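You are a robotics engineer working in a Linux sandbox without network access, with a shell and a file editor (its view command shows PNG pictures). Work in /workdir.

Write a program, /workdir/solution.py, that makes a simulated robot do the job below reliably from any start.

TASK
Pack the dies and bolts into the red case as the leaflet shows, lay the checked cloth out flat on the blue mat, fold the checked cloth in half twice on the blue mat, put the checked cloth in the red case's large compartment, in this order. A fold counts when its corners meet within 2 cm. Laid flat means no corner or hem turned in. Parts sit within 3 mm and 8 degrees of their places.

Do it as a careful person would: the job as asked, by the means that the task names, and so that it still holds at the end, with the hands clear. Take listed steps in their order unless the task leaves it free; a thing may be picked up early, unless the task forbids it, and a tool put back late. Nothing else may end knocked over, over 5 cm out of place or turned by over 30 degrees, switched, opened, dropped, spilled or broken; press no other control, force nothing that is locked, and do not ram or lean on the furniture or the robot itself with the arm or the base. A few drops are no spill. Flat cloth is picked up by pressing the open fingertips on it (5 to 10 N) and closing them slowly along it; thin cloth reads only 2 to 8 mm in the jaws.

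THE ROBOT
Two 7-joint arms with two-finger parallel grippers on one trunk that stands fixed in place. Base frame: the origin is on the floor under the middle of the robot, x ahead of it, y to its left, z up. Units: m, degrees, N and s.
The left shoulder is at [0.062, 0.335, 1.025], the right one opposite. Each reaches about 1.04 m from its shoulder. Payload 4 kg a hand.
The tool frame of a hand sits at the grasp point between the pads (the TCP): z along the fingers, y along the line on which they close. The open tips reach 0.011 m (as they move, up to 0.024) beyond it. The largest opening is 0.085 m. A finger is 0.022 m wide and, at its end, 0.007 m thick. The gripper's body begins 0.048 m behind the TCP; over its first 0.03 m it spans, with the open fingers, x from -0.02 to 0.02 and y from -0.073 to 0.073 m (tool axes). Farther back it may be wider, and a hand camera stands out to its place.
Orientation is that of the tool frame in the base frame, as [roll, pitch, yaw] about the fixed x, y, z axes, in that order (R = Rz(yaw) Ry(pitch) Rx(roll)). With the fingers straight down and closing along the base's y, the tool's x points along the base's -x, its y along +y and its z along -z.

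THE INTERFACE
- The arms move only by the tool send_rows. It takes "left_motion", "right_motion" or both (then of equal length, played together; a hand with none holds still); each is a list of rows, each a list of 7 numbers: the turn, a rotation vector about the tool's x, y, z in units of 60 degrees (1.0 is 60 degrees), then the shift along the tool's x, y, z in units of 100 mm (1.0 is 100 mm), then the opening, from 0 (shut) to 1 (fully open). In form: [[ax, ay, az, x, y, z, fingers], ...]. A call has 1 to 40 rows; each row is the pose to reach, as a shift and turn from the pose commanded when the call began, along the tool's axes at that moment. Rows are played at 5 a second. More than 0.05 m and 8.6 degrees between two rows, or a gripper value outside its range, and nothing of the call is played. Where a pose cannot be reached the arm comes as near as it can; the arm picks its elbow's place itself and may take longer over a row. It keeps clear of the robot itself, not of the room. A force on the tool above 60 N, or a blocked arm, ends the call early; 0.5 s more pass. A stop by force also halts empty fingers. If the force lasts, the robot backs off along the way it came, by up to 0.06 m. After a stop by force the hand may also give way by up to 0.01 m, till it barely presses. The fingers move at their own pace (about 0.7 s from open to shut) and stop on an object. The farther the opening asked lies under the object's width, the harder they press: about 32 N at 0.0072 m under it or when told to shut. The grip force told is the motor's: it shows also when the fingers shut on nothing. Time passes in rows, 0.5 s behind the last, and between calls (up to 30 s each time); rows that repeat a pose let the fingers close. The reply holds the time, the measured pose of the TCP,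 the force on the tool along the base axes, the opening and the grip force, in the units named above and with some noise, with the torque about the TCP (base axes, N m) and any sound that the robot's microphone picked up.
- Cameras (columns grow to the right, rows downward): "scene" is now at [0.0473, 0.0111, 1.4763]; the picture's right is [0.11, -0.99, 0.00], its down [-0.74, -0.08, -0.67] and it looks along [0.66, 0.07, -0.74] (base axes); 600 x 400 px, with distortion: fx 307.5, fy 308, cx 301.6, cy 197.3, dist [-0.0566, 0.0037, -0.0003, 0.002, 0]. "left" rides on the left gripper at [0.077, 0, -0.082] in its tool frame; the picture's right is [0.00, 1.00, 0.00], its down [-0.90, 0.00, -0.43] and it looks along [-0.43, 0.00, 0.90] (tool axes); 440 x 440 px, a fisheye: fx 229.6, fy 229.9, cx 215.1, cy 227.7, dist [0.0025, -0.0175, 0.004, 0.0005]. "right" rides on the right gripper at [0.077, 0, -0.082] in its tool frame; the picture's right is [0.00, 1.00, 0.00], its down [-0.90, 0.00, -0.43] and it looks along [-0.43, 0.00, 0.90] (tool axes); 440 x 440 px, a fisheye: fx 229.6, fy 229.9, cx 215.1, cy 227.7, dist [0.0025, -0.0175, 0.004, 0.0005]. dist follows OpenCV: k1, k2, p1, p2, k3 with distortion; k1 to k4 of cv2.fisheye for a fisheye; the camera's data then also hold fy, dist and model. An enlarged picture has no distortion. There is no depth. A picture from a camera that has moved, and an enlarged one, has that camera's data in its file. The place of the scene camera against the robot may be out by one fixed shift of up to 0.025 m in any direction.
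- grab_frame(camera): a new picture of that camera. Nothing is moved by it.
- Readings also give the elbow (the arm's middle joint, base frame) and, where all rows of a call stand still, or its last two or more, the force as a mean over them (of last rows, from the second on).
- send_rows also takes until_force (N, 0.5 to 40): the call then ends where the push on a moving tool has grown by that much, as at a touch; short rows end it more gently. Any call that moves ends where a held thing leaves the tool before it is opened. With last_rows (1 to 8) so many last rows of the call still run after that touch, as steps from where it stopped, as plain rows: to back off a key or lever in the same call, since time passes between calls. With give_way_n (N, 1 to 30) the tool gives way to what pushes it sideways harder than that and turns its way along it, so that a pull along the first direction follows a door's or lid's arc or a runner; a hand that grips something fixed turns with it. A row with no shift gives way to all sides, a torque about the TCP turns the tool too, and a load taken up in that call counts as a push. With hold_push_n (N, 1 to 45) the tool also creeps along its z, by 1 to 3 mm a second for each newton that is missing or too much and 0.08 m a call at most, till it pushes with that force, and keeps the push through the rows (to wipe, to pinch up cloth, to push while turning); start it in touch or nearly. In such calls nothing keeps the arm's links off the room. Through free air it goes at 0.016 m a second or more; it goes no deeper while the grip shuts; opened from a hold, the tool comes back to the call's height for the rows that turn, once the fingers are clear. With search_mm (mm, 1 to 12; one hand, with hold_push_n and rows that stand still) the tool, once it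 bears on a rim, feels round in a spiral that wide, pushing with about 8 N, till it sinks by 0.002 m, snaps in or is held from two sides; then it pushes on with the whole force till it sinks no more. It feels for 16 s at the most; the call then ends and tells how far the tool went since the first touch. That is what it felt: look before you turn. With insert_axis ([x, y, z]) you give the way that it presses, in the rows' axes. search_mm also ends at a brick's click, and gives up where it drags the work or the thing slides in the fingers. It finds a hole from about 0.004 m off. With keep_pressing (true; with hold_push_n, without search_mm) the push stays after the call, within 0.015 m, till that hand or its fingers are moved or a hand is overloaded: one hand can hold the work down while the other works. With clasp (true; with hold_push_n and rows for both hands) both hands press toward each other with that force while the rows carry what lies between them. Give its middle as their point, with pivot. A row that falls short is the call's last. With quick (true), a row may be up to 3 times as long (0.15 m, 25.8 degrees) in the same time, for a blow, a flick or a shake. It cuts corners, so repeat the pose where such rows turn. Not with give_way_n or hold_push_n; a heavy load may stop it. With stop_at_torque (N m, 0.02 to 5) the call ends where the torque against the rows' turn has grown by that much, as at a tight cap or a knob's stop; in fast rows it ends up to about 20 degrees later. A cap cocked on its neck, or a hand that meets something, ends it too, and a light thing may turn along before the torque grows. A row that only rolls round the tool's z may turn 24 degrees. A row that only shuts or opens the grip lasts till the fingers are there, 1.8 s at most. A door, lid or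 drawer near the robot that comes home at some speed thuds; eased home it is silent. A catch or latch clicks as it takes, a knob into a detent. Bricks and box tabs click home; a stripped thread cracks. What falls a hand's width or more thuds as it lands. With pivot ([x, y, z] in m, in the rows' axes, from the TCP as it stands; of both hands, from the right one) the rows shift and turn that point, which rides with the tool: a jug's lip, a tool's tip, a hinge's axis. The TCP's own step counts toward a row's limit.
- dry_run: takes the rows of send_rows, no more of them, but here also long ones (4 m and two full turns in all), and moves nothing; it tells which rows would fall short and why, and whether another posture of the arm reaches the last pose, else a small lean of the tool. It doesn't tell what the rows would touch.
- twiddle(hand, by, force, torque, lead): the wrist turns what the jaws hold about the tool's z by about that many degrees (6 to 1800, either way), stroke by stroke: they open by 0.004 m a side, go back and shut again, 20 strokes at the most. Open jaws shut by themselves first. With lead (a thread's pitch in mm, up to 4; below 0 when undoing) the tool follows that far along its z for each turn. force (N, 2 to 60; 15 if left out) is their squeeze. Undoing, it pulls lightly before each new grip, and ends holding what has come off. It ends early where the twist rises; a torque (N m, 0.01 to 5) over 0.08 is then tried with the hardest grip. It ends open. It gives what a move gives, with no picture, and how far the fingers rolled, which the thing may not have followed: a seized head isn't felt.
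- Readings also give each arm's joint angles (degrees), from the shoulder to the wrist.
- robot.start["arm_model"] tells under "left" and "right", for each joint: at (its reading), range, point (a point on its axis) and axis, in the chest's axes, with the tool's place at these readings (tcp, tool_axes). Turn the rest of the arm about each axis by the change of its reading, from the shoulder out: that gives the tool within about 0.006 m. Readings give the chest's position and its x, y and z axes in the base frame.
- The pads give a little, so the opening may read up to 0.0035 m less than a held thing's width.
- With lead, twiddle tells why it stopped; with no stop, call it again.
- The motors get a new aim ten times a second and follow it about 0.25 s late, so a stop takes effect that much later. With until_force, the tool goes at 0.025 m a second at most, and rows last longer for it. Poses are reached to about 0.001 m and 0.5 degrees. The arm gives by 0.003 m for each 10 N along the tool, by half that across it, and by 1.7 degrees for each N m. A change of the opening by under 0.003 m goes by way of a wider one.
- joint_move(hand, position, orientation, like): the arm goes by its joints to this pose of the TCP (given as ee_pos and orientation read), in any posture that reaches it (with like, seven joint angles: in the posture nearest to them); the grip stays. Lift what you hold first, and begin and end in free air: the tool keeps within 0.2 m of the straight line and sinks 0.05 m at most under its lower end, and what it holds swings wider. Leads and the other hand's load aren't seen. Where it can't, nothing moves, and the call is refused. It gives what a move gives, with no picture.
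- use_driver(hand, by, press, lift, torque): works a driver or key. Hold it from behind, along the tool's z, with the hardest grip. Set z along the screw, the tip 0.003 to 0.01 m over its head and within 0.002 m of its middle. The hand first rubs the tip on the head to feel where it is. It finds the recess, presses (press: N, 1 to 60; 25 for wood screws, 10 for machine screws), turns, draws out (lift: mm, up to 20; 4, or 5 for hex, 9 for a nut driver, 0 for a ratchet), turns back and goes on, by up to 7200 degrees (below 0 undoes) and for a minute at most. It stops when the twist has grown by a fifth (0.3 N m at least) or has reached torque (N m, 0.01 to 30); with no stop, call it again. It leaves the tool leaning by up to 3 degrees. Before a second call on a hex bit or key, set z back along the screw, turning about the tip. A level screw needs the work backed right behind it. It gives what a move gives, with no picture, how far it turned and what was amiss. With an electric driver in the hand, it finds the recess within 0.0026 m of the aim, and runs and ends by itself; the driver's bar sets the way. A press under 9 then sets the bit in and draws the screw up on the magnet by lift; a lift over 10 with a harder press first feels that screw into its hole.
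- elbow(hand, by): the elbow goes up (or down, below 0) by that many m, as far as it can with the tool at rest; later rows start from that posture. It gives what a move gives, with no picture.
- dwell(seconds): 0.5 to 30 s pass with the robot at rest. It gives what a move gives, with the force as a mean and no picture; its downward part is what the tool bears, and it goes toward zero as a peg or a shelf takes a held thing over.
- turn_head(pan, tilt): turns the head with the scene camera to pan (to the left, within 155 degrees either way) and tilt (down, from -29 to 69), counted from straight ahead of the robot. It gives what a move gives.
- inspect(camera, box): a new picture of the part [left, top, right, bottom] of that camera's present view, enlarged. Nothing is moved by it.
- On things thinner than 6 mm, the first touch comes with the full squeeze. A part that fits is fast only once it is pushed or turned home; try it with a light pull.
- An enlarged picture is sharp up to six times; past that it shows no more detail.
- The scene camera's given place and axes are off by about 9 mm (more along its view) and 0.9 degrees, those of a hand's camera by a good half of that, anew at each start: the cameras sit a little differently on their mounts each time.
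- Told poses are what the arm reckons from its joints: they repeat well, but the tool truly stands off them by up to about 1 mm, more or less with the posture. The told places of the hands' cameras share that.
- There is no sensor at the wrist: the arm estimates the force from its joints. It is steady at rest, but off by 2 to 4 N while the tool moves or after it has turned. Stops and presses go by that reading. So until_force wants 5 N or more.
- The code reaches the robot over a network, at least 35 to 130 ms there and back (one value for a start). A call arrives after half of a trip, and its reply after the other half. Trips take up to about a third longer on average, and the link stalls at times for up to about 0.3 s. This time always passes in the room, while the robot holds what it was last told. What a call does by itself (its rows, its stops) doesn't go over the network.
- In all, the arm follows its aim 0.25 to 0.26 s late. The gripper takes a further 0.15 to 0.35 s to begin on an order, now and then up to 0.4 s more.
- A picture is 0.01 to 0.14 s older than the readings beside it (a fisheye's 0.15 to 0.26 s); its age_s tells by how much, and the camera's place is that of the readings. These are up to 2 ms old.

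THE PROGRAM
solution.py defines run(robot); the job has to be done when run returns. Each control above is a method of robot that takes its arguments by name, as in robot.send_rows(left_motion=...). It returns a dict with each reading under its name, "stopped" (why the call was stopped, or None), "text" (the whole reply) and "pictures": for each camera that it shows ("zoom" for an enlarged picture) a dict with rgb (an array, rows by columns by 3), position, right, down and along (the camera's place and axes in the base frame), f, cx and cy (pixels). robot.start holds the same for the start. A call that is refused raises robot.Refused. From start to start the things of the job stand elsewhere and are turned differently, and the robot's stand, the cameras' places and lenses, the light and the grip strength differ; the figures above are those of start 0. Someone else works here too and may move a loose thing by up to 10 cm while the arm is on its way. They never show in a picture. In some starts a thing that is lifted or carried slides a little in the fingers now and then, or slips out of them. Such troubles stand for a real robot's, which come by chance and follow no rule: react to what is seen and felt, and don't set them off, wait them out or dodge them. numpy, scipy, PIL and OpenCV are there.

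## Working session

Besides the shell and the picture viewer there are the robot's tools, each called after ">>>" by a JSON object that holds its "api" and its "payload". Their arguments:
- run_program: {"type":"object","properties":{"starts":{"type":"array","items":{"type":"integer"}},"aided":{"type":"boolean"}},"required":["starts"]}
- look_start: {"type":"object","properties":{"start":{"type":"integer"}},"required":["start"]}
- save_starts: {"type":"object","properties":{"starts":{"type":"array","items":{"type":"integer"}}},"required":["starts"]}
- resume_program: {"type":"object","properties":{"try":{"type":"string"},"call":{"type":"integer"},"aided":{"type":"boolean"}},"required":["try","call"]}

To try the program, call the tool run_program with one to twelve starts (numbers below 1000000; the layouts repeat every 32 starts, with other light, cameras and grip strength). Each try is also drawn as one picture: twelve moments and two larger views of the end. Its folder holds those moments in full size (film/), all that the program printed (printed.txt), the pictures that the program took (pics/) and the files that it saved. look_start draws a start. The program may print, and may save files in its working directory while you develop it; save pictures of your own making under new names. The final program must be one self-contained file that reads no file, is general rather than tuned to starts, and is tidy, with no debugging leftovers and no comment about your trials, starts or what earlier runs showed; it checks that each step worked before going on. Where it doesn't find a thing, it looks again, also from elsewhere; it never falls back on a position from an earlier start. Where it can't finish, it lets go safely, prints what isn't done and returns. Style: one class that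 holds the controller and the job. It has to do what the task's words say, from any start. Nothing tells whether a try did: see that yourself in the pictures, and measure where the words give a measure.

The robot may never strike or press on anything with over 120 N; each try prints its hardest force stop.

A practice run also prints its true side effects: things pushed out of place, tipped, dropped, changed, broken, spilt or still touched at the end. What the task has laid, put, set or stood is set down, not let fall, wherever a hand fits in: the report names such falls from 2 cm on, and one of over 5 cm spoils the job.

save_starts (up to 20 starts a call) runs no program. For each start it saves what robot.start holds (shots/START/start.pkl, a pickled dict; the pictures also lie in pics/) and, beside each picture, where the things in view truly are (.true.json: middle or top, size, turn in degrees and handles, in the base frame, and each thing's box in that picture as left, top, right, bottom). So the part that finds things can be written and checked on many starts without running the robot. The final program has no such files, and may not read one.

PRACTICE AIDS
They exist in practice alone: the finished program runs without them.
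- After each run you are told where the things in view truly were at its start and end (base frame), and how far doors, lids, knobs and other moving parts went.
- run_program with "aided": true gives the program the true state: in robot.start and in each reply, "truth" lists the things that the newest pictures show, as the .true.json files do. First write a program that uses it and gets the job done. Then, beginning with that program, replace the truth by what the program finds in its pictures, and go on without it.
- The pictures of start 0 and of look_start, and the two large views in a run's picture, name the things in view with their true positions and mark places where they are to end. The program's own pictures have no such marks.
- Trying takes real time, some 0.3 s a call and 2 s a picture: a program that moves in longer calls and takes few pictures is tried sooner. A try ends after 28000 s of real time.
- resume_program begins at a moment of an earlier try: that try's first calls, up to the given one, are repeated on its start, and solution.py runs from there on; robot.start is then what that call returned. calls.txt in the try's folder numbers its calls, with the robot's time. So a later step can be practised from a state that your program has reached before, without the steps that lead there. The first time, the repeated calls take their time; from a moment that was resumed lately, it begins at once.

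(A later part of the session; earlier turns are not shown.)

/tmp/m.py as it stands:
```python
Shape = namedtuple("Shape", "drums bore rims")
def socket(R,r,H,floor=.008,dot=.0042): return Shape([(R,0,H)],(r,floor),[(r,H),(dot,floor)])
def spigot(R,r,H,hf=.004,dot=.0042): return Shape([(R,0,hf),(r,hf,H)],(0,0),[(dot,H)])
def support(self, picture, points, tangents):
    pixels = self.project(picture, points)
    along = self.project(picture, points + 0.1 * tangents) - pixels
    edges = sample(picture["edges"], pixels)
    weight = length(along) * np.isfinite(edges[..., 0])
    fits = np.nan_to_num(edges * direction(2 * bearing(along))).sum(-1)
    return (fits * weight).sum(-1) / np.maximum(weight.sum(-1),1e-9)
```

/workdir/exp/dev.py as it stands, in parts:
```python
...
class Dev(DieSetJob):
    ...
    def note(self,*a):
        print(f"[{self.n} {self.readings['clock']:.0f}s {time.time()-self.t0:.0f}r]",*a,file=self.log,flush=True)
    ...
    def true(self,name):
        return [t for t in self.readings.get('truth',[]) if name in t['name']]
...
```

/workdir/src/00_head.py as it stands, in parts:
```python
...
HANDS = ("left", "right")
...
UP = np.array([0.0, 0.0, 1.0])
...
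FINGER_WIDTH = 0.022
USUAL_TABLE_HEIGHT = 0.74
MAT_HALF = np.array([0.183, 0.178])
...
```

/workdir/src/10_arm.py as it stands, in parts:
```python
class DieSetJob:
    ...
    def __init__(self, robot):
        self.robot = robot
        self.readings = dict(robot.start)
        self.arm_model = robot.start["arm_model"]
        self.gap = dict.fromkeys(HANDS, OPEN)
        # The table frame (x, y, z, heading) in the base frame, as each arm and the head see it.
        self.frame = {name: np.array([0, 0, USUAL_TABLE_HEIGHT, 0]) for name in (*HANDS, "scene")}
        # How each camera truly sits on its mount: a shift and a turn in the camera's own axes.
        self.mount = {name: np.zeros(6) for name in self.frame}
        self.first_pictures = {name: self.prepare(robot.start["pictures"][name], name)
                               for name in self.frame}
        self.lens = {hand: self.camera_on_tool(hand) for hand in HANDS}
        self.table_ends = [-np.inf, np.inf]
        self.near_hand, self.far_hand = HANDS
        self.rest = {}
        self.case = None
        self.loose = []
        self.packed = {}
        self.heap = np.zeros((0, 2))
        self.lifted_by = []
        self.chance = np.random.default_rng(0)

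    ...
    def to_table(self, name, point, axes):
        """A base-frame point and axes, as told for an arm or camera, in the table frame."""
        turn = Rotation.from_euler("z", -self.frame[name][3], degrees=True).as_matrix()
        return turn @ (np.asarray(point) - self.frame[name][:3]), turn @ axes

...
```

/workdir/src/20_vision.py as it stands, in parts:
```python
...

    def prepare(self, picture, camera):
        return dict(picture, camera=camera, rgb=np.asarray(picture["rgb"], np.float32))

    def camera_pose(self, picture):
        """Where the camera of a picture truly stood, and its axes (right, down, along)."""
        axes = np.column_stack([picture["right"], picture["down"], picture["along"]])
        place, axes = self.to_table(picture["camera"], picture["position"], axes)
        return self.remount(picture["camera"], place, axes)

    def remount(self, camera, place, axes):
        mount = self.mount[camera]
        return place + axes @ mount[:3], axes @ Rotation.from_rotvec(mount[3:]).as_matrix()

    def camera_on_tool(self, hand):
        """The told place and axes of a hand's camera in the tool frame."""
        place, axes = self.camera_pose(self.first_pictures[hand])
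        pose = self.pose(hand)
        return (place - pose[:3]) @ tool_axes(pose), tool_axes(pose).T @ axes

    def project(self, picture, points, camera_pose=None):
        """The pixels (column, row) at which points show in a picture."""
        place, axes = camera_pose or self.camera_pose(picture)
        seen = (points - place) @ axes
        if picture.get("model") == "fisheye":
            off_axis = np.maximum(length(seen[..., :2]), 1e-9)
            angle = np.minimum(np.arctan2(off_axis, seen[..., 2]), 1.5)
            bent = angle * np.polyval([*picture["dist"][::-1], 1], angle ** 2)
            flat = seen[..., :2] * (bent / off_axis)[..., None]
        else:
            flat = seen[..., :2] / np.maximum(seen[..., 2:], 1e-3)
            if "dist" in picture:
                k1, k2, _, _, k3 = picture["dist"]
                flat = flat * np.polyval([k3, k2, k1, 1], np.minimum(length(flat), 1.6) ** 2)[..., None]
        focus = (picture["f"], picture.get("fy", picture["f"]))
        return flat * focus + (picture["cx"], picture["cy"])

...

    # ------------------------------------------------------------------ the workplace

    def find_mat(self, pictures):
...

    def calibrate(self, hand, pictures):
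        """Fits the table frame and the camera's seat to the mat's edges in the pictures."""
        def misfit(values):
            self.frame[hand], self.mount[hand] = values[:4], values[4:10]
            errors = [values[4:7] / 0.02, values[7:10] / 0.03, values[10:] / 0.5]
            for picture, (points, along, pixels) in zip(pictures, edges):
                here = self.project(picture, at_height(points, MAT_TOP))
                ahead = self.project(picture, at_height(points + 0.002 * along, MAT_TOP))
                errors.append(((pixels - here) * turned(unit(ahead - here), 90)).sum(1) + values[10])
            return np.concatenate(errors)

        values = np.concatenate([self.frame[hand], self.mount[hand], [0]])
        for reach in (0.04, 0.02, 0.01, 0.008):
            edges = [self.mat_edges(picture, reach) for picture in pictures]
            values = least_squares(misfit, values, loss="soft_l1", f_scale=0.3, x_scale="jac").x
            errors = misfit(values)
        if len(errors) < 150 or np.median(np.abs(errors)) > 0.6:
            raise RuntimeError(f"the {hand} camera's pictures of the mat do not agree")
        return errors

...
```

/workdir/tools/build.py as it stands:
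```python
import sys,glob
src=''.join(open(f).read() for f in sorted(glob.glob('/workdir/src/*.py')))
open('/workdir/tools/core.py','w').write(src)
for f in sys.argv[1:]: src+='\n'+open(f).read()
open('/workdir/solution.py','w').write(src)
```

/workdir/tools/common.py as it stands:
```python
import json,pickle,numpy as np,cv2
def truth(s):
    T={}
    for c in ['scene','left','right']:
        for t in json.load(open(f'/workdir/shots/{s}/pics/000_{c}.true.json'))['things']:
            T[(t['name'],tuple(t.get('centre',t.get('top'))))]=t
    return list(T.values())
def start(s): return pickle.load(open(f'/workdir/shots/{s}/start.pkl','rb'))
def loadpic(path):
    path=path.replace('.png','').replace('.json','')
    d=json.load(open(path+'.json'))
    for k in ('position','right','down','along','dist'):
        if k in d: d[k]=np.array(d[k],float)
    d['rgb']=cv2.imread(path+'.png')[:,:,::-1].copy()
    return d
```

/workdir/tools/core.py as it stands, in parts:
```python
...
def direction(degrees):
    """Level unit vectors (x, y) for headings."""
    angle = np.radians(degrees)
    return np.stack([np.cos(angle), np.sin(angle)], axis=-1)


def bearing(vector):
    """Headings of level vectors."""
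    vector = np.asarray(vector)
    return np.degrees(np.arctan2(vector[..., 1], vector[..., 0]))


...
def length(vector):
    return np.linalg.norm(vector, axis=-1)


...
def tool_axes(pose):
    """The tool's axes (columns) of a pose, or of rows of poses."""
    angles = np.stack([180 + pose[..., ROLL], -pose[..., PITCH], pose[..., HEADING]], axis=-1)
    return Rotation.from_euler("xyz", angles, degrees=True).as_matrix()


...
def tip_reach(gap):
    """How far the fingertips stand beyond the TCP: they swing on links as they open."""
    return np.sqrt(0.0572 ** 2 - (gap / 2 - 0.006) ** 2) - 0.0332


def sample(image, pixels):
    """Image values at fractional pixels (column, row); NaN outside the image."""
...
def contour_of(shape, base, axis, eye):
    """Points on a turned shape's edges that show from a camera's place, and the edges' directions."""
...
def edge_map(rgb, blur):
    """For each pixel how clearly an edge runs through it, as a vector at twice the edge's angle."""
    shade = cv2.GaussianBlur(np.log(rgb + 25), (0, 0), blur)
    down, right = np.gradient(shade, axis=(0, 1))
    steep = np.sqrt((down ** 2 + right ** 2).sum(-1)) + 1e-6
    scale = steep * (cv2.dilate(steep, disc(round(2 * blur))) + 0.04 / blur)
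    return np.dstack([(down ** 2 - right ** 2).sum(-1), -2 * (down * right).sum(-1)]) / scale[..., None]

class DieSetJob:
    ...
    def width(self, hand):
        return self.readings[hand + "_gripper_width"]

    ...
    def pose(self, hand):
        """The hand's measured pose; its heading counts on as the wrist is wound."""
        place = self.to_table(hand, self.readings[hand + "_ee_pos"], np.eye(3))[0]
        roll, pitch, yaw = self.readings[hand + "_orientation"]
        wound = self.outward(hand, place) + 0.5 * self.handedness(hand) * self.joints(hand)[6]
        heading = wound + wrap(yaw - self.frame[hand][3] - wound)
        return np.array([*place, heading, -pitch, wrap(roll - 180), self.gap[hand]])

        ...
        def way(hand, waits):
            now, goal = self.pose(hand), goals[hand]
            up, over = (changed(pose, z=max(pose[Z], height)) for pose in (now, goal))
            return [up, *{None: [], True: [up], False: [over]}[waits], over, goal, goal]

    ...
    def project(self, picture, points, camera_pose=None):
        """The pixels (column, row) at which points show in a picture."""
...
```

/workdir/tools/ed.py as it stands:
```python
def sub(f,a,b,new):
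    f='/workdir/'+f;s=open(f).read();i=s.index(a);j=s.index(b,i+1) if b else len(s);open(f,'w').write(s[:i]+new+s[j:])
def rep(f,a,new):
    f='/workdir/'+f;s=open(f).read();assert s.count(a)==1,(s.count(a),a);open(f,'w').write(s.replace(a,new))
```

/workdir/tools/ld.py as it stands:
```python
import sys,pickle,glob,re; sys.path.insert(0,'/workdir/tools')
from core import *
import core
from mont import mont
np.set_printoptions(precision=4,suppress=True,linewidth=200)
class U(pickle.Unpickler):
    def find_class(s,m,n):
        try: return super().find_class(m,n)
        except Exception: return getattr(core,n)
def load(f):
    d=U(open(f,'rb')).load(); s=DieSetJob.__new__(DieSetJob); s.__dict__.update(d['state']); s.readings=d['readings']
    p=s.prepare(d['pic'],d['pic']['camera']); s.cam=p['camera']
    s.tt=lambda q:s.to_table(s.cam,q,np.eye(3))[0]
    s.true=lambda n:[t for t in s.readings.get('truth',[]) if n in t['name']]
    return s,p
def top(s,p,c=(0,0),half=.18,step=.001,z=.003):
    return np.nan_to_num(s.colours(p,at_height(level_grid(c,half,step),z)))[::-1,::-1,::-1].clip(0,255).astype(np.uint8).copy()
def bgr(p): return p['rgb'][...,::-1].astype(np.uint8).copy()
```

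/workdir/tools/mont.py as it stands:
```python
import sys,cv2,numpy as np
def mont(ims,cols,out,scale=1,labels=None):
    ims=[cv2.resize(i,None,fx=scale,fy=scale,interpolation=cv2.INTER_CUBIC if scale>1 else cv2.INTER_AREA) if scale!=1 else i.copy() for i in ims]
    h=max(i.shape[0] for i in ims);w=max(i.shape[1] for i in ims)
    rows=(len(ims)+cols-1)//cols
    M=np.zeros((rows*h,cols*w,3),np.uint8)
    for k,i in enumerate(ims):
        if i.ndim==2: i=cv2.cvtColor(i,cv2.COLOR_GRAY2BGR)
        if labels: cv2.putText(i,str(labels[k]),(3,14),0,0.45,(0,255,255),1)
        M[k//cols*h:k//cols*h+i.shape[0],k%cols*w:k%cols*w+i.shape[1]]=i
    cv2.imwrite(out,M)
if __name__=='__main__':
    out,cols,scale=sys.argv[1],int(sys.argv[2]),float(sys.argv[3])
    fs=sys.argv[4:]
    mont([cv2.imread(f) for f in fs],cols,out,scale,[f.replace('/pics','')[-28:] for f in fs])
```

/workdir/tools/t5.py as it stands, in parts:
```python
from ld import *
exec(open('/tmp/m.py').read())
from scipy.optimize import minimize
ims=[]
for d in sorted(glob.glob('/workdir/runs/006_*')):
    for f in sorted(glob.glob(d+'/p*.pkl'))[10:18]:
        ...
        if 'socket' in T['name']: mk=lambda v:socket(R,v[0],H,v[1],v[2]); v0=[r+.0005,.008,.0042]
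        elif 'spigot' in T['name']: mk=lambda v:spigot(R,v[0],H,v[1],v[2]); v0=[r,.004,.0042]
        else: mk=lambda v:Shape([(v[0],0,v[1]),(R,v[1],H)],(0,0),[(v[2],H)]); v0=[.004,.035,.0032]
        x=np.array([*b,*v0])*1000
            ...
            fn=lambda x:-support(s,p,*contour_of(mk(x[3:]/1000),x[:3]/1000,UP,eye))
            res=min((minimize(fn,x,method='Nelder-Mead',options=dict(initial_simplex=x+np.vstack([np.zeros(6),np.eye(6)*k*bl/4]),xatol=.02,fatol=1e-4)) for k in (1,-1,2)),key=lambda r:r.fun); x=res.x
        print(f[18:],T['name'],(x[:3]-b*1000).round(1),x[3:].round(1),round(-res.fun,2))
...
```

View /workdir/view/a.png

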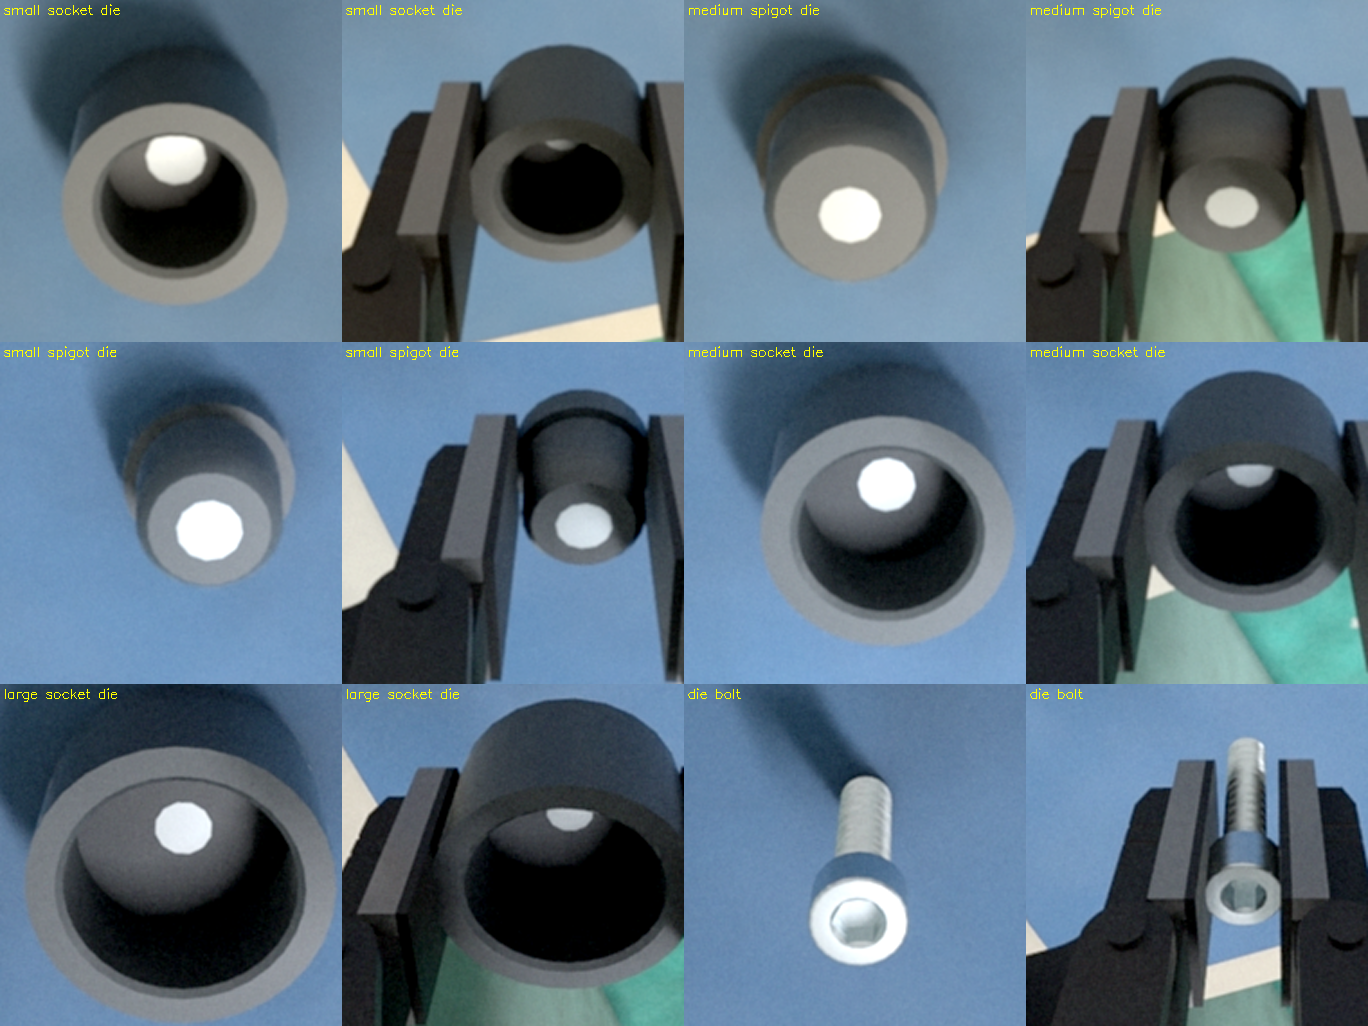

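```bash
cd /workdir/tools; python3 - <<'E'
from ed import *
rep('tools/t5.py',"mk=lambda v:spigot(R,v[0],H,v[1],v[2]); v0=[r,.004,.0042]","mk=lambda v:Shape([(R,0,max(v[1],.003)),(r,v[1],max(v[2],v[1]+.003))],(0,0),[(v[0],H),(.0042,H)]); v0=[r-.002,.007,H-.003]")
rep('tools/t5.py',"mk=lambda v:Shape([(v[0],0,v[1]),(R,v[1],H)]","mk=lambda v:Shape([(v[0],0,v[1]),(R,min(v[1],.04),H)]")
rep('tools/t5.py',"[(v[2],H)]); v0=[.004","[(max(v[2],.002),H)]); v0=[.004")
E
python3 t5.py; cat case_ba.py | head -50
```

```text
start0/p026.pkl small socket die [ 1.3 -0.9 -1. ] [9.7 7.  4.3] 0.63
start0/p031.pkl medium spigot die [ 0.7 -0.5 -0.9] [10.6  6.8 20.7] 0.58
start12/p026.pkl small spigot die [-1.6 -0.8 -2.4] [ 8.   6.8 18.7] 0.55
start12/p031.pkl medium socket die [-1.5 -1.5 -1.5] [13.4  6.3  4.3] 0.66
start13/p025.pkl small spigot die [-0.5 -0.3 -1.6] [ 8.2  6.1 18.6] 0.55
start19/p026.pkl small spigot die [-3.1 -0.1 -1.7] [ 8.   7.  18.5] 0.56
start19/p031.pkl medium spigot die [-3.5  0.3 -2.7] [10.6  6.7 20.6] 0.62
start2/p026.pkl medium spigot die [ 0.7 -1.8 -2.1] [10.5  7.2 20.6] 0.56
start2/p031.pkl large socket die [ 1.4 -1.9 -1.1] [20.8  6.5  4.2] 0.63
start2/p036.pkl die bolt [-0.9 -0.3 -6.2] [ 4.  34.6  6.5] 0.76
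start4/p026.pkl small spigot die [-0.2 -2.7 -1.5] [ 8.   6.8 18.6] 0.53
start7/p026.pkl small spigot die [-0.1 -4.   0.6] [ 8.5  8.8 19.2] 0.45
start7/p031.pkl medium socket die [-1.4 -2.9 -1.2] [17.4  6.5  4.3] 0.67
start7/p036.pkl medium spigot die [-2.  -2.3 -3.4] [10.5  7.1 20.7] 0.58
start7/p041.pkl die bolt [-0.8 -3.4 -0.4] [ 2.6 34.9  6.3] 0.71
start9/p025.pkl medium spigot die [ 0.3 -3.1 -0.2] [10.5  7.4 21.3] 0.54
start9/p030.pkl large socket die [ 0.3 -2.5 -1. ] [15.7  6.9  4.2] 0.62
from common import *
from scipy.optimize import least_squares
from scipy.spatial.transform import Rotation as Rot
from scipy.ndimage import map_coordinates
from mont import mont
np.set_printoptions(precision=4,suppress=True,linewidth=200)
d='/workdir/runs/004_start0/'
P=[loadpic(d+f'pics/{n:03d}_zoom') for n in (9,11,13,16,18,21)]
def cam(p,m):
    A=np.array([p['right'],p['down'],p['along']]).T
    return p['position']+A@m[:3],A@Rot.from_rotvec(m[3:]).as_matrix()
def proj(p,m,X):
    c,A=cam(p,m);Y=(X-c)@A
    return Y[...,:2]/Y[...,2:]*p['f']+[p['cx'],p['cy']]
def back(p,m,uv,z):
    c,A=cam(p,m);r=np.c_[(uv-[p['cx'],p['cy']])/p['f'],np.ones(len(uv))]@A.T
    return c+r*((z-c[2])/r[:,2])[:,None]
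# blobs
obs=[]
H0=None
for p in P:
    im=p['rgb'].astype(float);red=(im[...,0]>1.35*im[...,1]).astype(np.uint8)
    n,l,st,ce=cv2.connectedComponentsWithStats(red)
    k=[i for i in range(1,n) if 400<st[i,4]<8000 and .6<st[i,4]/st[i,2]/st[i,3]<.9 and .5<st[i,2]/st[i,3]<2]
    X=back(p,np.zeros(6),ce[k],.748)
    if H0 is None: H0=X;print(X)
    obs.append([ce[k][np.argmin(np.linalg.norm(X-h,axis=1))] for h in H0])
def f(x):
    H=np.c_[x[7:].reshape(6,2),np.full(6,x[6])]
    return np.concatenate([(proj(p,x[:6],H)-o).ravel() for p,o in zip(P,obs)])
x=least_squares(f,np.r_[np.zeros(6),.748,H0[:,:2].ravel()]).x;print(x,np.abs(f(x)).max())
m=x[:6];z=x[6]+.003;H=x[7:].reshape(6,2)
o=np.lexsort((-H[:,1],-np.round(H[:,0]-H[:,0].mean(),1)*0-(H[:,0]>H[:,0].mean())));H=H[o]
r=np.array([.016,.0185,.022,.013,.0155,.019])
a=np.linspace(0,2*np.pi,60,endpoint=False);U=np.c_[np.cos(a),np.sin(a),0*a]
for it,span in enumerate((.003,.002,.001,.001)):
    E=[]
    t=np.linspace(-span,span,41)
    for p in P:
        g=p['rgb'][...,1].astype(float);e=[]
        for h,rr in zip(H,r):
            X=np.r_[h,z]+U[:,None]*(rr+t)[None,:,None]
            uv=proj(p,m,X);v=map_coordinates(g,[uv[...,1],uv[...,0]],order=3)
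            k=np.gradient(v,axis=1).argmax(1);e.append(uv[np.arange(60),k])
        E.append(e)
    def f(x):
        return np.concatenate([np.linalg.norm(back(p,x[:6],e[j],x[6])[:,:2]-x[7+2*j:9+2*j],axis=1)-x[19+j] for p,e in zip(P,E) for j in range(6)])*1000
    x=least_squares(f,np.r_[m,z,H.ravel(),r],loss='soft_l1',f_scale=.1).x
    m,z,H,r=x[:6],x[6],x[7:19].reshape(6,2),x[19:]
    print(m,z,np.median(np.abs(f(x))))
```

```bash
cd /workdir/tools; cat > t6.py <<'E'
from ld import *
exec(open('/tmp/m.py').read())
from scipy.optimize import minimize
def lines(corners):
    c=np.array(corners); P=[];T=[]
    for a,b in zip(c,c[1:]):
        n=int(length(b-a)/.001); P.append(np.linspace(a,b,n+2)[1:-1]); T.append(np.tile((b-a)/n,(n,1)))
    return np.vstack(P),np.vstack(T)
def fing(g,w=.011,t=.007,dg=0):
    R=tip_reach(g); g=g+dg; o=[lines([(w,s*(g/2+t),R-.012),(w,s*(g/2+t),R),(w,s*g/2,R),(-w,s*g/2,R),(-w,s*g/2,R-.03)]) for s in (1,-1)]
    return np.vstack([a for a,b in o]),np.vstack([b for a,b in o])
ims=[]
for d in sorted(glob.glob('/workdir/runs/006_*')):
    fs=sorted(glob.glob(d+'/p*.pkl')); s0,_=load(fs[7]); out=[]
    for i in (3,5,7,11,13):
        if i>=len(fs): continue
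        s,p=load(fs[i]); s.mount=s0.mount; s.frame=s0.frame
        if s.cam!='left' or (i>10 and s.gap['left']>0): continue
        P=s.pose('left');A=tool_axes(P);g=s.width('left'); x=np.zeros(3)
        def con(x):
            a,b=fing(g); return P[:3]+(a+x/1000)@A.T,b@A.T
        for bl in (4,2,1):
            p['edges']=edge_map(p['rgb'],bl)
            res=min((minimize(lambda x:-support(s,p,*con(x)),x,method='Nelder-Mead',options=dict(initial_simplex=x+np.vstack([np.zeros(3),np.eye(3)*k*bl/4]),xatol=.02,fatol=1e-4)) for k in (1,-1,3,-3)),key=lambda r:r.fun); x=res.x
        out.append(f'{i}:{x.round(1)} {-res.fun:.2f}')
        if d.endswith('start7') and i in(3,11):
            im=cv2.resize((255*(bgr(p)/255.)**.6).astype(np.uint8),None,fx=2,fy=2,interpolation=cv2.INTER_CUBIC)
            for q in s.project(p,con(x)[0]): cv2.circle(im,tuple((q*2+.5).round().astype(int)),1,(0,255,0),-1)
            ims.append(im[280:720,140:740])
    print(d[18:],*out)
mont(ims,2,'/workdir/view/a.png')
E
python3 t6.py
```

```text
start0 3:[-0.4 -0.2 -0.6] 0.58 5:[ 0.1  2.7 -1.3] 0.61 7:[ 0.3  1.5 -0.1] 0.49 11:[-2.   1.4  2.2] 0.49 13:[-2.3  1.  -3.5] 0.50
start12 3:[-1.   3.2 -0.2] 0.49 5:[ 0.8  0.8 -0.2] 0.58 7:[-1.5  1.2  0.3] 0.44 11:[-4.9  1.3  4.1] 0.64 13:[-3.   1.6  2.2] 0.46
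start13 3:[ 0.  -0.2  1.2] 0.55 5:[ 0.5  2.5 -0.4] 0.61 7:[-0.7  0.9  0.3] 0.44 11:[-5.   1.2  1. ] 0.52
start19 3:[-1.7  2.9  0.7] 0.54 5:[-0.2 -0.4 -0.5] 0.60 7:[-2.6  0.6 -0.7] 0.40 11:[-6.1  0.3  5.3] 0.63 13:[-5.8  0.2  5.1] 0.67
start2 3:[0.4 0.  1.6] 0.58 5:[0.4 3.1 0.1] 0.60 7:[1.2 2.1 2.7] 0.47 11:[-1.4  2.  -4.7] 0.54 13:[-0.9  2.2  3. ] 0.42
start4 3:[2.  2.  0.7] 0.57 5:[-1.6  2.   0.1] 0.62 7:[ -1.6  -1.1 -11. ] 0.35 11:[-5.8  3.2  6.7] 0.65
start7 3:[1.3 5.8 1.2] 0.56 5:[0.  1.8 0.2] 0.58 7:[-8.8  4.  -0.2] 0.43 11:[ 2.9  3.8 -6.7] 0.52 13:[-3.4  3.9  2.5] 0.51
start9 3:[1.6 1.6 0.2] 0.60 5:[-0.2  3.2  0.3] 0.58 7:[1.3 2.9 1.1] 0.50 11:[-1.2  2.9  2.3] 0.59 13:[-0.3  3.3  1.3] 0.43
```

View /workdir/view/a.png

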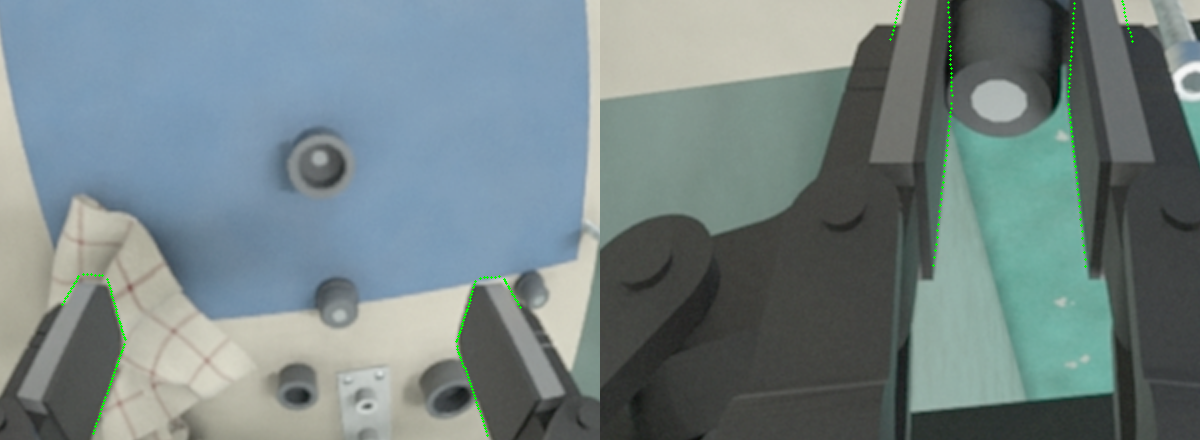

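```bash
cd /workdir && cat >> src/07_shapes.py <<'E'


def along_lines(*lines):
    """Points every 2 mm along some lines, each given by its corners, and the lines' directions."""
    points, tangents = [], []
    for first, last in (pair for corners in lines for pair in itertools.pairwise(np.array(corners))):
        count = round(length(last - first) / 0.002)
        points.append(np.linspace(first, last, 2 * count + 1)[1::2])
        tangents.append(np.tile((last - first) / count, (count, 1)))
    return np.vstack(points), np.vstack(tangents)


def twists(shifts=(), turns=()):
    """Rows (shift, rotation vector) from some shifts, and some turns in degrees."""
    return np.array([(*shift, 0, 0, 0) for shift in shifts]
                    + [(0, 0, 0, *np.radians(turn)) for turn in turns])
E
python3 - <<'E'
import sys; sys.path.insert(0,'/workdir/tools')
from ed import *
rep('src/20_vision.py','''    # ------------------------------------------------------------------ the workplace
''','''    def support(self, picture, points, tangents, blur):
        """How well the picture's edges bear out a contour, or each of a stack of contours."""
        if blur not in picture["edges"]:
            picture["edges"][blur] = edge_map(picture["rgb"], blur)
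        pixels = self.project(picture, points)
        along = self.project(picture, points + 0.1 * tangents) - pixels
        edges = np.nan_to_num(sample(picture["edges"][blur], pixels))
        fits = (edges * direction(2 * bearing(along))).sum(-1)
        return (fits * length(along)).sum(-1) / length(along).sum(-1)

    def match(self, pictures, contours, pivot, freedoms, blur=1.2, stiffness=0.0):
        """The shift, and the turn about a pivot, that lay contours best on their pictures' edges.

        Each freedom is a twist that may be taken up to once either way.  Also returns the support."""
        best, spread = np.zeros(len(freedoms)), np.eye(len(freedoms)) * 0.35
        for count in (200 * len(freedoms), *[40 * len(freedoms)] * (2 + len(freedoms))):
            tries = np.vstack([best, self.chance.multivariate_normal(best, spread, count)]).clip(-1, 1)
            shifts, turns = np.split(tries @ freedoms, 2, axis=1)
            turning = Rotation.from_rotvec(-turns).as_matrix()
            scores = np.mean([
                self.support(picture, (points - pivot) @ turning + pivot + shifts[:, None],
                             tangents @ turning, blur)
                for picture, (points, tangents) in zip(pictures, contours)], axis=0)
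            order = np.argsort(stiffness * length(tries) - scores)[:len(tries) // 12]
            best = tries[order[0]]
            spread = (tries[order] - best).T @ (tries[order] - best) / len(order) / 2
        return shifts[order[0]], Rotation.from_rotvec(turns[order[0]]), scores[order[0]]

    # ------------------------------------------------------------------ the workplace
''')
rep('src/20_vision.py','''rgb=np.asarray(picture["rgb"], np.float32))''','''rgb=np.asarray(picture["rgb"], np.float32), edges={})''')
rep('src/20_vision.py','''    def calibrate(self, hand, pictures):
        """Fits the table frame and the camera's seat to the mat's edges in the pictures."""
''','''    def find_fingers(self, hand, picture):
        """The pixel at which the fingertips' middle shows in a picture just taken."""
        pose, gap = self.pose(hand), self.width(hand)
        axes, half = tool_axes(pose), FINGER_WIDTH / 2
        pad = np.array([(half, 0, 0), (half, 0, -PAD[1]), (half, PAD[0], -PAD[1]), (half, PAD[0], 0),
                        (half, 0, 0), (-half, 0, 0), (-half, 0, -PAD[1])]) + (0, gap / 2, 0)
        tips = pose[:3] + axes[:, 2] * tip_reach(gap)
        for reach, blur in ((0.009, 2.5), (0.002, 1.2)):
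            contour = along_lines(*(tips + pad * (1, side, 1) @ axes.T for side in (-1, 1)))
            tips = tips + self.match([picture], [contour], tips, twists(np.eye(3) * reach), blur)[0]
        self.note("FINGERS", (tips - pose[:3]) @ axes - UP * tip_reach(gap))
        return self.project(picture, tips)

    def calibrate(self, hand, pictures, fingers):
        """Fits the table frame and the camera's seat to the mat's edges and the fingers as seen."""
        place, axes = self.lens[hand]
        turn = self.camera_pose(fingers)[1].T @ tool_axes(self.pose(hand))
''')
rep('src/00_head.py','''USUAL_TABLE''','''PAD = (0.0075, 0.0375)
USUAL_TABLE''')
E
python3 tools/build.py; cd tools; python3 - <<'E'
from ld import *
s,p=load('/workdir/runs/006_start7/p028.pkl'); s2,p2=load('/workdir/runs/006_start7/p016.pkl')
for a,b in((s,p),(s2,p2)):
    a.mount['left']=np.zeros(6); pl,ax=a.camera_pose(b); P=a.pose('left'); print((pl-P[:3])@tool_axes(P),(tool_axes(P).T@ax).round(3).tolist(),b['f'],b['cx'],b['cy'],b.get('age_s'))
E
```

```text
[ 0.075   0.0002 -0.0817] [[0.0, -0.903, -0.43], [1.0, 0.001, -0.001], [0.002, -0.43, 0.903]] 327.7 274.2 78.2 0.238
[ 0.0756 -0.0018 -0.0816] [[0.0, -0.903, -0.43], [1.0, 0.001, -0.001], [0.001, -0.43, 0.903]] 229.6 215.1 227.7 0.238
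```

```bash
cd /workdir/tools; python3 - <<'E'
from ld import *
for d in ('006_start7','006_start19'):
  for f in sorted(glob.glob(f'/workdir/runs/{d}/p*.pkl'))[:14]:
    a,b=load(f); h=a.cam
    a.mount[h]=np.zeros(6); pl,ax=a.camera_pose(b); P=a.pose(h); print(f[-7:-4],h,(1000*(pl-P[:3])@tool_axes(P)).round(1),Rotation.from_matrix(tool_axes(P).T@ax).as_euler('zyx',degrees=True).round(2),P.round(2)[:6],b.get('model'))
E
```

```text
005 right [ 76.   -1.3 -82.3] [ 90.04 -25.46   0.16] [ -0.06   0.02   0.18 -13.4    7.5   -0.2 ] fisheye
007 right [ 77.7  -1.7 -81.9] [ 90.04 -25.42   0.14] [-0.12 -0.07  0.2  31.3  32.1   0.1 ] fisheye
009 right [ 78.3  -0.9 -82.1] [ 90.03 -25.33   0.03] [-0.02 -0.06  0.18 76.4   7.3  -0.2 ] fisheye
012 left [ 76.8   2.  -81.6] [ 89.98 -25.55  -0.08] [  0.01   0.07   0.18 -98.2    7.4    0.1 ] fisheye
014 left [ 75.3   0.6 -82.4] [ 90.05 -25.51   0.14] [ -0.13   0.05   0.2  -23.4   32.    -0.3 ] fisheye
016 left [ 75.6  -1.8 -81.6] [ 89.98 -25.44   0.06] [-0.04 -0.05  0.18 51.6   7.8  -0.2 ] fisheye
018 left [ 74.9  -0.5 -82. ] [ 90.04 -25.47   0.13] [-0.15  0.3   0.19  3.31 20.   -0.2 ] None
020 left [ 75.    0.2 -82.1] [ 90.03 -25.53   0.08] [ -0.14   0.13   0.19 -16.89  19.8    0.3 ] None
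022 left [ 75.7  -1.8 -82.2] [ 90.03 -25.37   0.06] [ -0.16   0.26   0.18  52.41  23.2  -15.3 ] None
024 left [ 75.   -0.3 -82.2] [ 90.05 -25.45   0.11] [ 0.05  0.28  0.19  0.31 23.1   0.2 ] None
026 left [ 75.    0.4 -81.4] [ 90.04 -25.47   0.17] [-0.14  0.19  0.1  -9.99  0.3  -0.2 ] None
028 left [ 75.    0.2 -81.7] [ 90.   -25.46   0.09] [-0.14  0.19  0.1  -9.99 -0.3   0.2 ] None
031 left [ 75.2   0.2 -81.3] [ 90.02 -25.53   0.11] [ -0.     0.07   0.1  -17.89  -0.     0.1 ] None
033 left [ 75.    0.4 -81.4] [ 89.96 -25.47   0.11] [  0.     0.08   0.1  -17.89   0.1    0.  ] None
005 right [ 76.7  -1.7 -82.1] [ 90.1  -25.53  -0.01] [ -0.06   0.04   0.18 -43.38   8.7    4.9 ] fisheye
007 right [ 78.7  -0.9 -81.3] [ 90.14 -25.53  -0.07] [-0.11 -0.07  0.2  32.52 31.9  -0.1 ] fisheye
009 right [ 78.    1.3 -82.2] [ 90.1  -25.53   0.12] [  0.01  -0.07   0.18 108.12   8.9   -4.9 ] fisheye
012 left [ 75.6   1.3 -81.4] [ 90.12 -25.48  -0.05] [  0.01   0.07   0.18 -97.98   7.4    0.3 ] fisheye
014 left [ 75.6  -0.8 -82.2] [ 90.05 -25.53   0.  ] [ -0.12   0.05   0.2  -22.88  31.8   -0.3 ] fisheye
016 left [ 77.2  -1.7 -81.3] [ 90.14 -25.56   0.04] [-0.04 -0.05  0.18 52.22  7.5   0.  ] fisheye
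018 left [ 75.9  -1.7 -81.9] [ 90.06 -25.55  -0.06] [-0.15  0.31  0.19  3.25 20.    0.3 ] None
020 left [ 75.6  -1.4 -81.8] [ 90.08 -25.52  -0.03] [ -0.14   0.13   0.19 -16.55  20.    -0.2 ] None
022 left [ 77.5  -1.7 -81.5] [ 90.12 -25.61   0.04] [ -0.16   0.26   0.18  52.65  23.7  -15.1 ] None
024 left [ 75.8  -1.5 -81.5] [ 90.03 -25.54  -0.02] [ 0.05  0.28  0.19  0.35 22.9  -0.1 ] None
026 left [ 75.5  -1.3 -81.3] [ 90.09 -25.55  -0.05] [ -0.03   0.15   0.1  -11.45   0.2    0.  ] None
028 left [ 75.9  -1.3 -81.7] [ 90.08 -25.5    0.01] [ -0.02   0.15   0.1  -11.45  -0.2   -0.1 ] None
031 left [ 75.4  -1.3 -81. ] [ 90.1  -25.56   0.04] [ 0.04  0.2   0.1  -6.55  0.3  -0.1 ] None
033 left [ 75.8  -1.4 -81.3] [ 90.1  -25.46   0.02] [ 0.04  0.2   0.1  -6.55 -0.2  -0.2 ] None
```

```bash
cd /workdir && python3 - <<'E'
import sys; sys.path.insert(0,'/workdir/tools')
from ed import *
s=open('/workdir/src/20_vision.py').read()
open('/workdir/exp/fingers.txt','w').write(s[s.index('    def find_fingers'):s.index('    def calibrate')])
sub('src/20_vision.py','    def find_fingers','        def misfit(values)','''    def calibrate(self, hand, pictures):
        """Fits the table frame and the camera's seat to the mat's edges in the pictures."""
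''')
rep('src/00_head.py','PAD = (0.0075, 0.0375)\n','')
sub('src/20_vision.py','    def prepare','    def remount','''    def prepare(self, picture, camera):
        """A picture just taken, ready for use.  A hand's camera is placed by the hand's own pose."""
        axes = np.column_stack([picture["right"], picture["down"], picture["along"]])
        place = picture["position"]
        if camera in HANDS:
            tcp = np.array(self.readings[camera + "_ee_pos"])
            tool = Rotation.from_euler("xyz", self.readings[camera + "_orientation"], True).as_matrix()
            place = tcp + tool @ self.lens.setdefault(camera, ((place - tcp) @ tool, tool.T @ axes))[0]
        return dict(picture, camera=camera, position=place, axes=axes, edges={},
                    rgb=np.asarray(picture["rgb"], np.float32))

    def camera_pose(self, picture):
        """Where the camera of a picture truly stood, and its axes (right, down, along)."""
        place, axes = self.to_table(picture["camera"], picture["position"], picture["axes"])
        return self.remount(picture["camera"], place, axes)

''')
sub('src/20_vision.py','    def camera_on_tool','    def project','')
sub('src/10_arm.py','        self.first_pictures =','        self.table_ends','''        # The told place and axes of each hand's camera in its tool frame.
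        self.lens = {}
        self.first_pictures = {name: self.prepare(robot.start["pictures"][name], name)
                               for name in self.frame}
''')
E
python3 tools/build.py; cd tools; cat >> ld.py <<'E'
def recal(d):
    """calibration of an old run, redone with the present code"""
    fs=sorted(glob.glob(d+'/p*.pkl')); s,_=load(fs[7]); st=pickle.load(open(f"/workdir/shots/{d.split('start')[1]}/start.pkl",'rb'))
    for k in (0,3):
        V=[load(f)[1] for f in fs[k:k+3]]; h=V[0]['camera']; s.readings=st; e=s.calibrate(h,[s.prepare(st['pictures'][h],h)]+V)
    return s
def upd(f,s0):
    s,p=load(f); s.frame=s0.frame; s.mount=s0.mount; s.chance=np.random.default_rng(0); return s,p
E
cat > t6.py <<'E'
from ld import *
import time
Shape = namedtuple("Shape", "drums bore rims")
def shape(T):
    H=T['size'][2]; R=T['size'][0]/2; r={.022:.01,.024:.0125,.027:.016,.043:.004}[H]
    if 'socket' in T['name']: return Shape([(R,0,H)],(r,.0065),[(r,H-.0005),(.00425,.0065)])
    if 'spigot' in T['name']: return Shape([(R,0,.007),(r,.007,H-.0034)],(0,0),[(r-.002,H),(.00425,H)])
    return Shape([(.004,0,.035),(R,.035,H)],(0,0),[(.0034,H)])
if __name__=='__main__':
 for d in sorted(glob.glob('/workdir/runs/006_*')):
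    s0=recal(d); fs=sorted(glob.glob(d+'/p*.pkl'))
    for i,f in list(enumerate(fs))[10:18]:
        s,p=upd(f,s0)
        if s.cam!='left' or s.camera_pose(p)[0][2]>.22 or s.gap['left']==0: continue
        T=min([t for t in s.true('die') if 'centre' in t],key=lambda t:length((s.tt(t['centre'])-s.pose('left')[:3])[:2]))
        b=s.tt(T['centre'])-UP*T['size'][2]/2; S=shape(T); o=[]; t=time.time()
        for free in (2,3):
            x=np.array([b[0]+.004,b[1]-.005,.002])
            for reach,bl in((.01,3),(.003,1.2)):
                d_,_,sc=s.match([p],[contour_of(S,x,UP,s.camera_pose(p)[0])],x,twists(np.eye(3)[:free]*reach),bl); x=x+d_
            o+=[(1000*(x-b)).round(1),round(sc,2)]
        print(f[18:],T['name'][:10],*o,round(b[2]*1000,1),round(time.time()-t,1))
E
python3 t6.py
```

```text
start0/p026.pkl small sock [-1.1 -0.6 -1.5] 0.64 [-1.3 -0.6 -2. ] 0.65 3.5 0.1
start0/p031.pkl medium spi [-1.2 -0.4 -1.5] 0.58 [-1.1 -0.4 -1.4] 0.58 3.5 0.1
start12/p026.pkl small spig [-0.6 -2.4 -1.3] 0.55 [-0.7 -2.4 -1.5] 0.55 3.3 0.1
start12/p031.pkl medium soc [-0.9 -2.8 -1.3] 0.61 [-1.2 -2.7 -1.8] 0.61 3.3 0.1
start13/p025.pkl small spig [-2.1 -0.4 -1.6] 0.54 [-1.8 -0.5 -0.8] 0.55 3.6 0.1
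start19/p026.pkl small spig [-2.  -1.6 -1.6] 0.55 [-2.3 -1.6 -2.3] 0.56 3.6 0.1
start19/p031.pkl medium spi [-0.9 -1.4  0.4] 0.53 [-2.1 -1.2 -2.4] 0.61 1.6 0.2
start2/p026.pkl medium spi [-1.1 -0.9 -1.5] 0.56 [-1.3 -0.9 -1.7] 0.56 3.5 0.1
start2/p031.pkl large sock [-0.1 -1.3 -1. ] 0.6 [-0.5 -1.1 -2.1] 0.62 3.0 0.1
start2/p036.pkl die bolt [-0.2 -0.9 -1. ] 0.6 [-2.3  0.1 -5.4] 0.64 3.0 0.1
start4/p026.pkl small spig [ 0.4 -1.8 -1.1] 0.52 [ 0.1 -1.7 -1.7] 0.52 3.1 0.1
start7/p026.pkl small spig [ 0.5 -3.4 -0.9] 0.42 [ 0.7 -3.5 -0.5] 0.42 2.9 0.1
start7/p031.pkl medium soc [-0.1 -2.8 -1.9] 0.62 [-0.5 -2.7 -2.8] 0.64 3.9 0.1
start7/p036.pkl medium spi [ 0.4 -2.4 -1.9] 0.55 [-0.3 -2.3 -3.5] 0.57 3.9 0.1
start7/p041.pkl die bolt [ 1.3 -3.3  0.6] 0.55 [-1.3 -2.6 -4.7] 0.61 1.4 0.1
start9/p025.pkl medium spi [-1.  -1.9 -1.7] 0.54 [-1.1 -1.9 -2. ] 0.54 3.7 0.1
start9/p030.pkl large sock [-0.5 -1.8 -1.2] 0.62 [-0.8 -1.7 -2.1] 0.64 3.2 0.2
```

```bash
cd /workdir/tools; cat > t7.py <<'E'
from t6 import *
import textwrap
PAD=(.0075,.0375)
exec(textwrap.dedent(open('/workdir/exp/fingers.txt').read()))
for d in sorted(glob.glob('/workdir/runs/006_*')):
    s0=recal(d); fs=sorted(glob.glob(d+'/p*.pkl')); o=[]
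    for i,f in list(enumerate(fs))[:14]:
        s,p=upd(f,s0); s.note=lambda a,b:o.append(f'{i}:{(b*1000).round(1)}')
        if i in (1,4) or (i>10 and s.gap['left']==0): find_fingers(s,s.cam,p)
    print(d[18:],*o,(s0.mount['left'][:3]*1000).round(1),np.degrees(s0.mount['left'][3:]).round(2))
E
python3 t7.py
```

```text
start0 1:[ 3.9 -0.8 -1.2] 4:[ 1.8  1.8 -0.3] 11:[-4.8  1.6  5.5] 13:[-5.2  1.6  6. ] [ 2.9 -4.7  2. ] [-0.   -0.07 -0.17]
start12 1:[ 3.  -1.9 -0. ] 4:[ 2.6  2.5 -0.6] 11:[-4.6  2.7  6.2] 13:[-3.   2.8  3.1] [ 1.5  1.7 -0.1] [-0.27 -0.67 -0.4 ]
start13 1:[ 3.8 -0.2 -1.4] 4:[ 1.5  1.5 -0. ] 11:[-7.2  1.8  8.1] [ 0.  -4.1 -1.4] [-0.55 -0.49 -0.13]
start19 1:[ 3.1 -0.2  0.6] 4:[1.9 1.6 0.6] 11:[-6.7  1.6  8.8] 13:[-6.   1.6  8.1] [ 0.3 -3.4 -5.2] [-0.39  0.04 -0.84]
start2 1:[ 2.7 -0.7  0.1] 4:[2.3 2.  0.7] 11:[-4.3  1.6  6.8] 13:[-2.8  1.7  5.4] [ 7.5 -4.2  1.9] [-0.24 -0.67  0.16]
start4 1:[ 4.7  0.2 -1.8] 4:[2.9 2.3 0.3] 11:[-6.2  2.   8.5] [ 7.  -5.5  4. ] [-0.58 -0.05 -0.52]
start7 1:[ 4.1 -0.9  1.7] 4:[2.9 3.1 1.5] 11:[-0.4  3.3  0.7] 13:[-2.8  3.3  4.6] [ 2.4 -3.8 15.2] [-0.27  0.17 -0.45]
start9 1:[ 3.3 -0.7  1.8] 4:[2.7 2.7 0.7] 11:[-3.7  2.4  4.6] 13:[-2.9  2.4  3.7] [ 7.7 -1.   1.8] [-0.27 -0.65 -0.43]
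```

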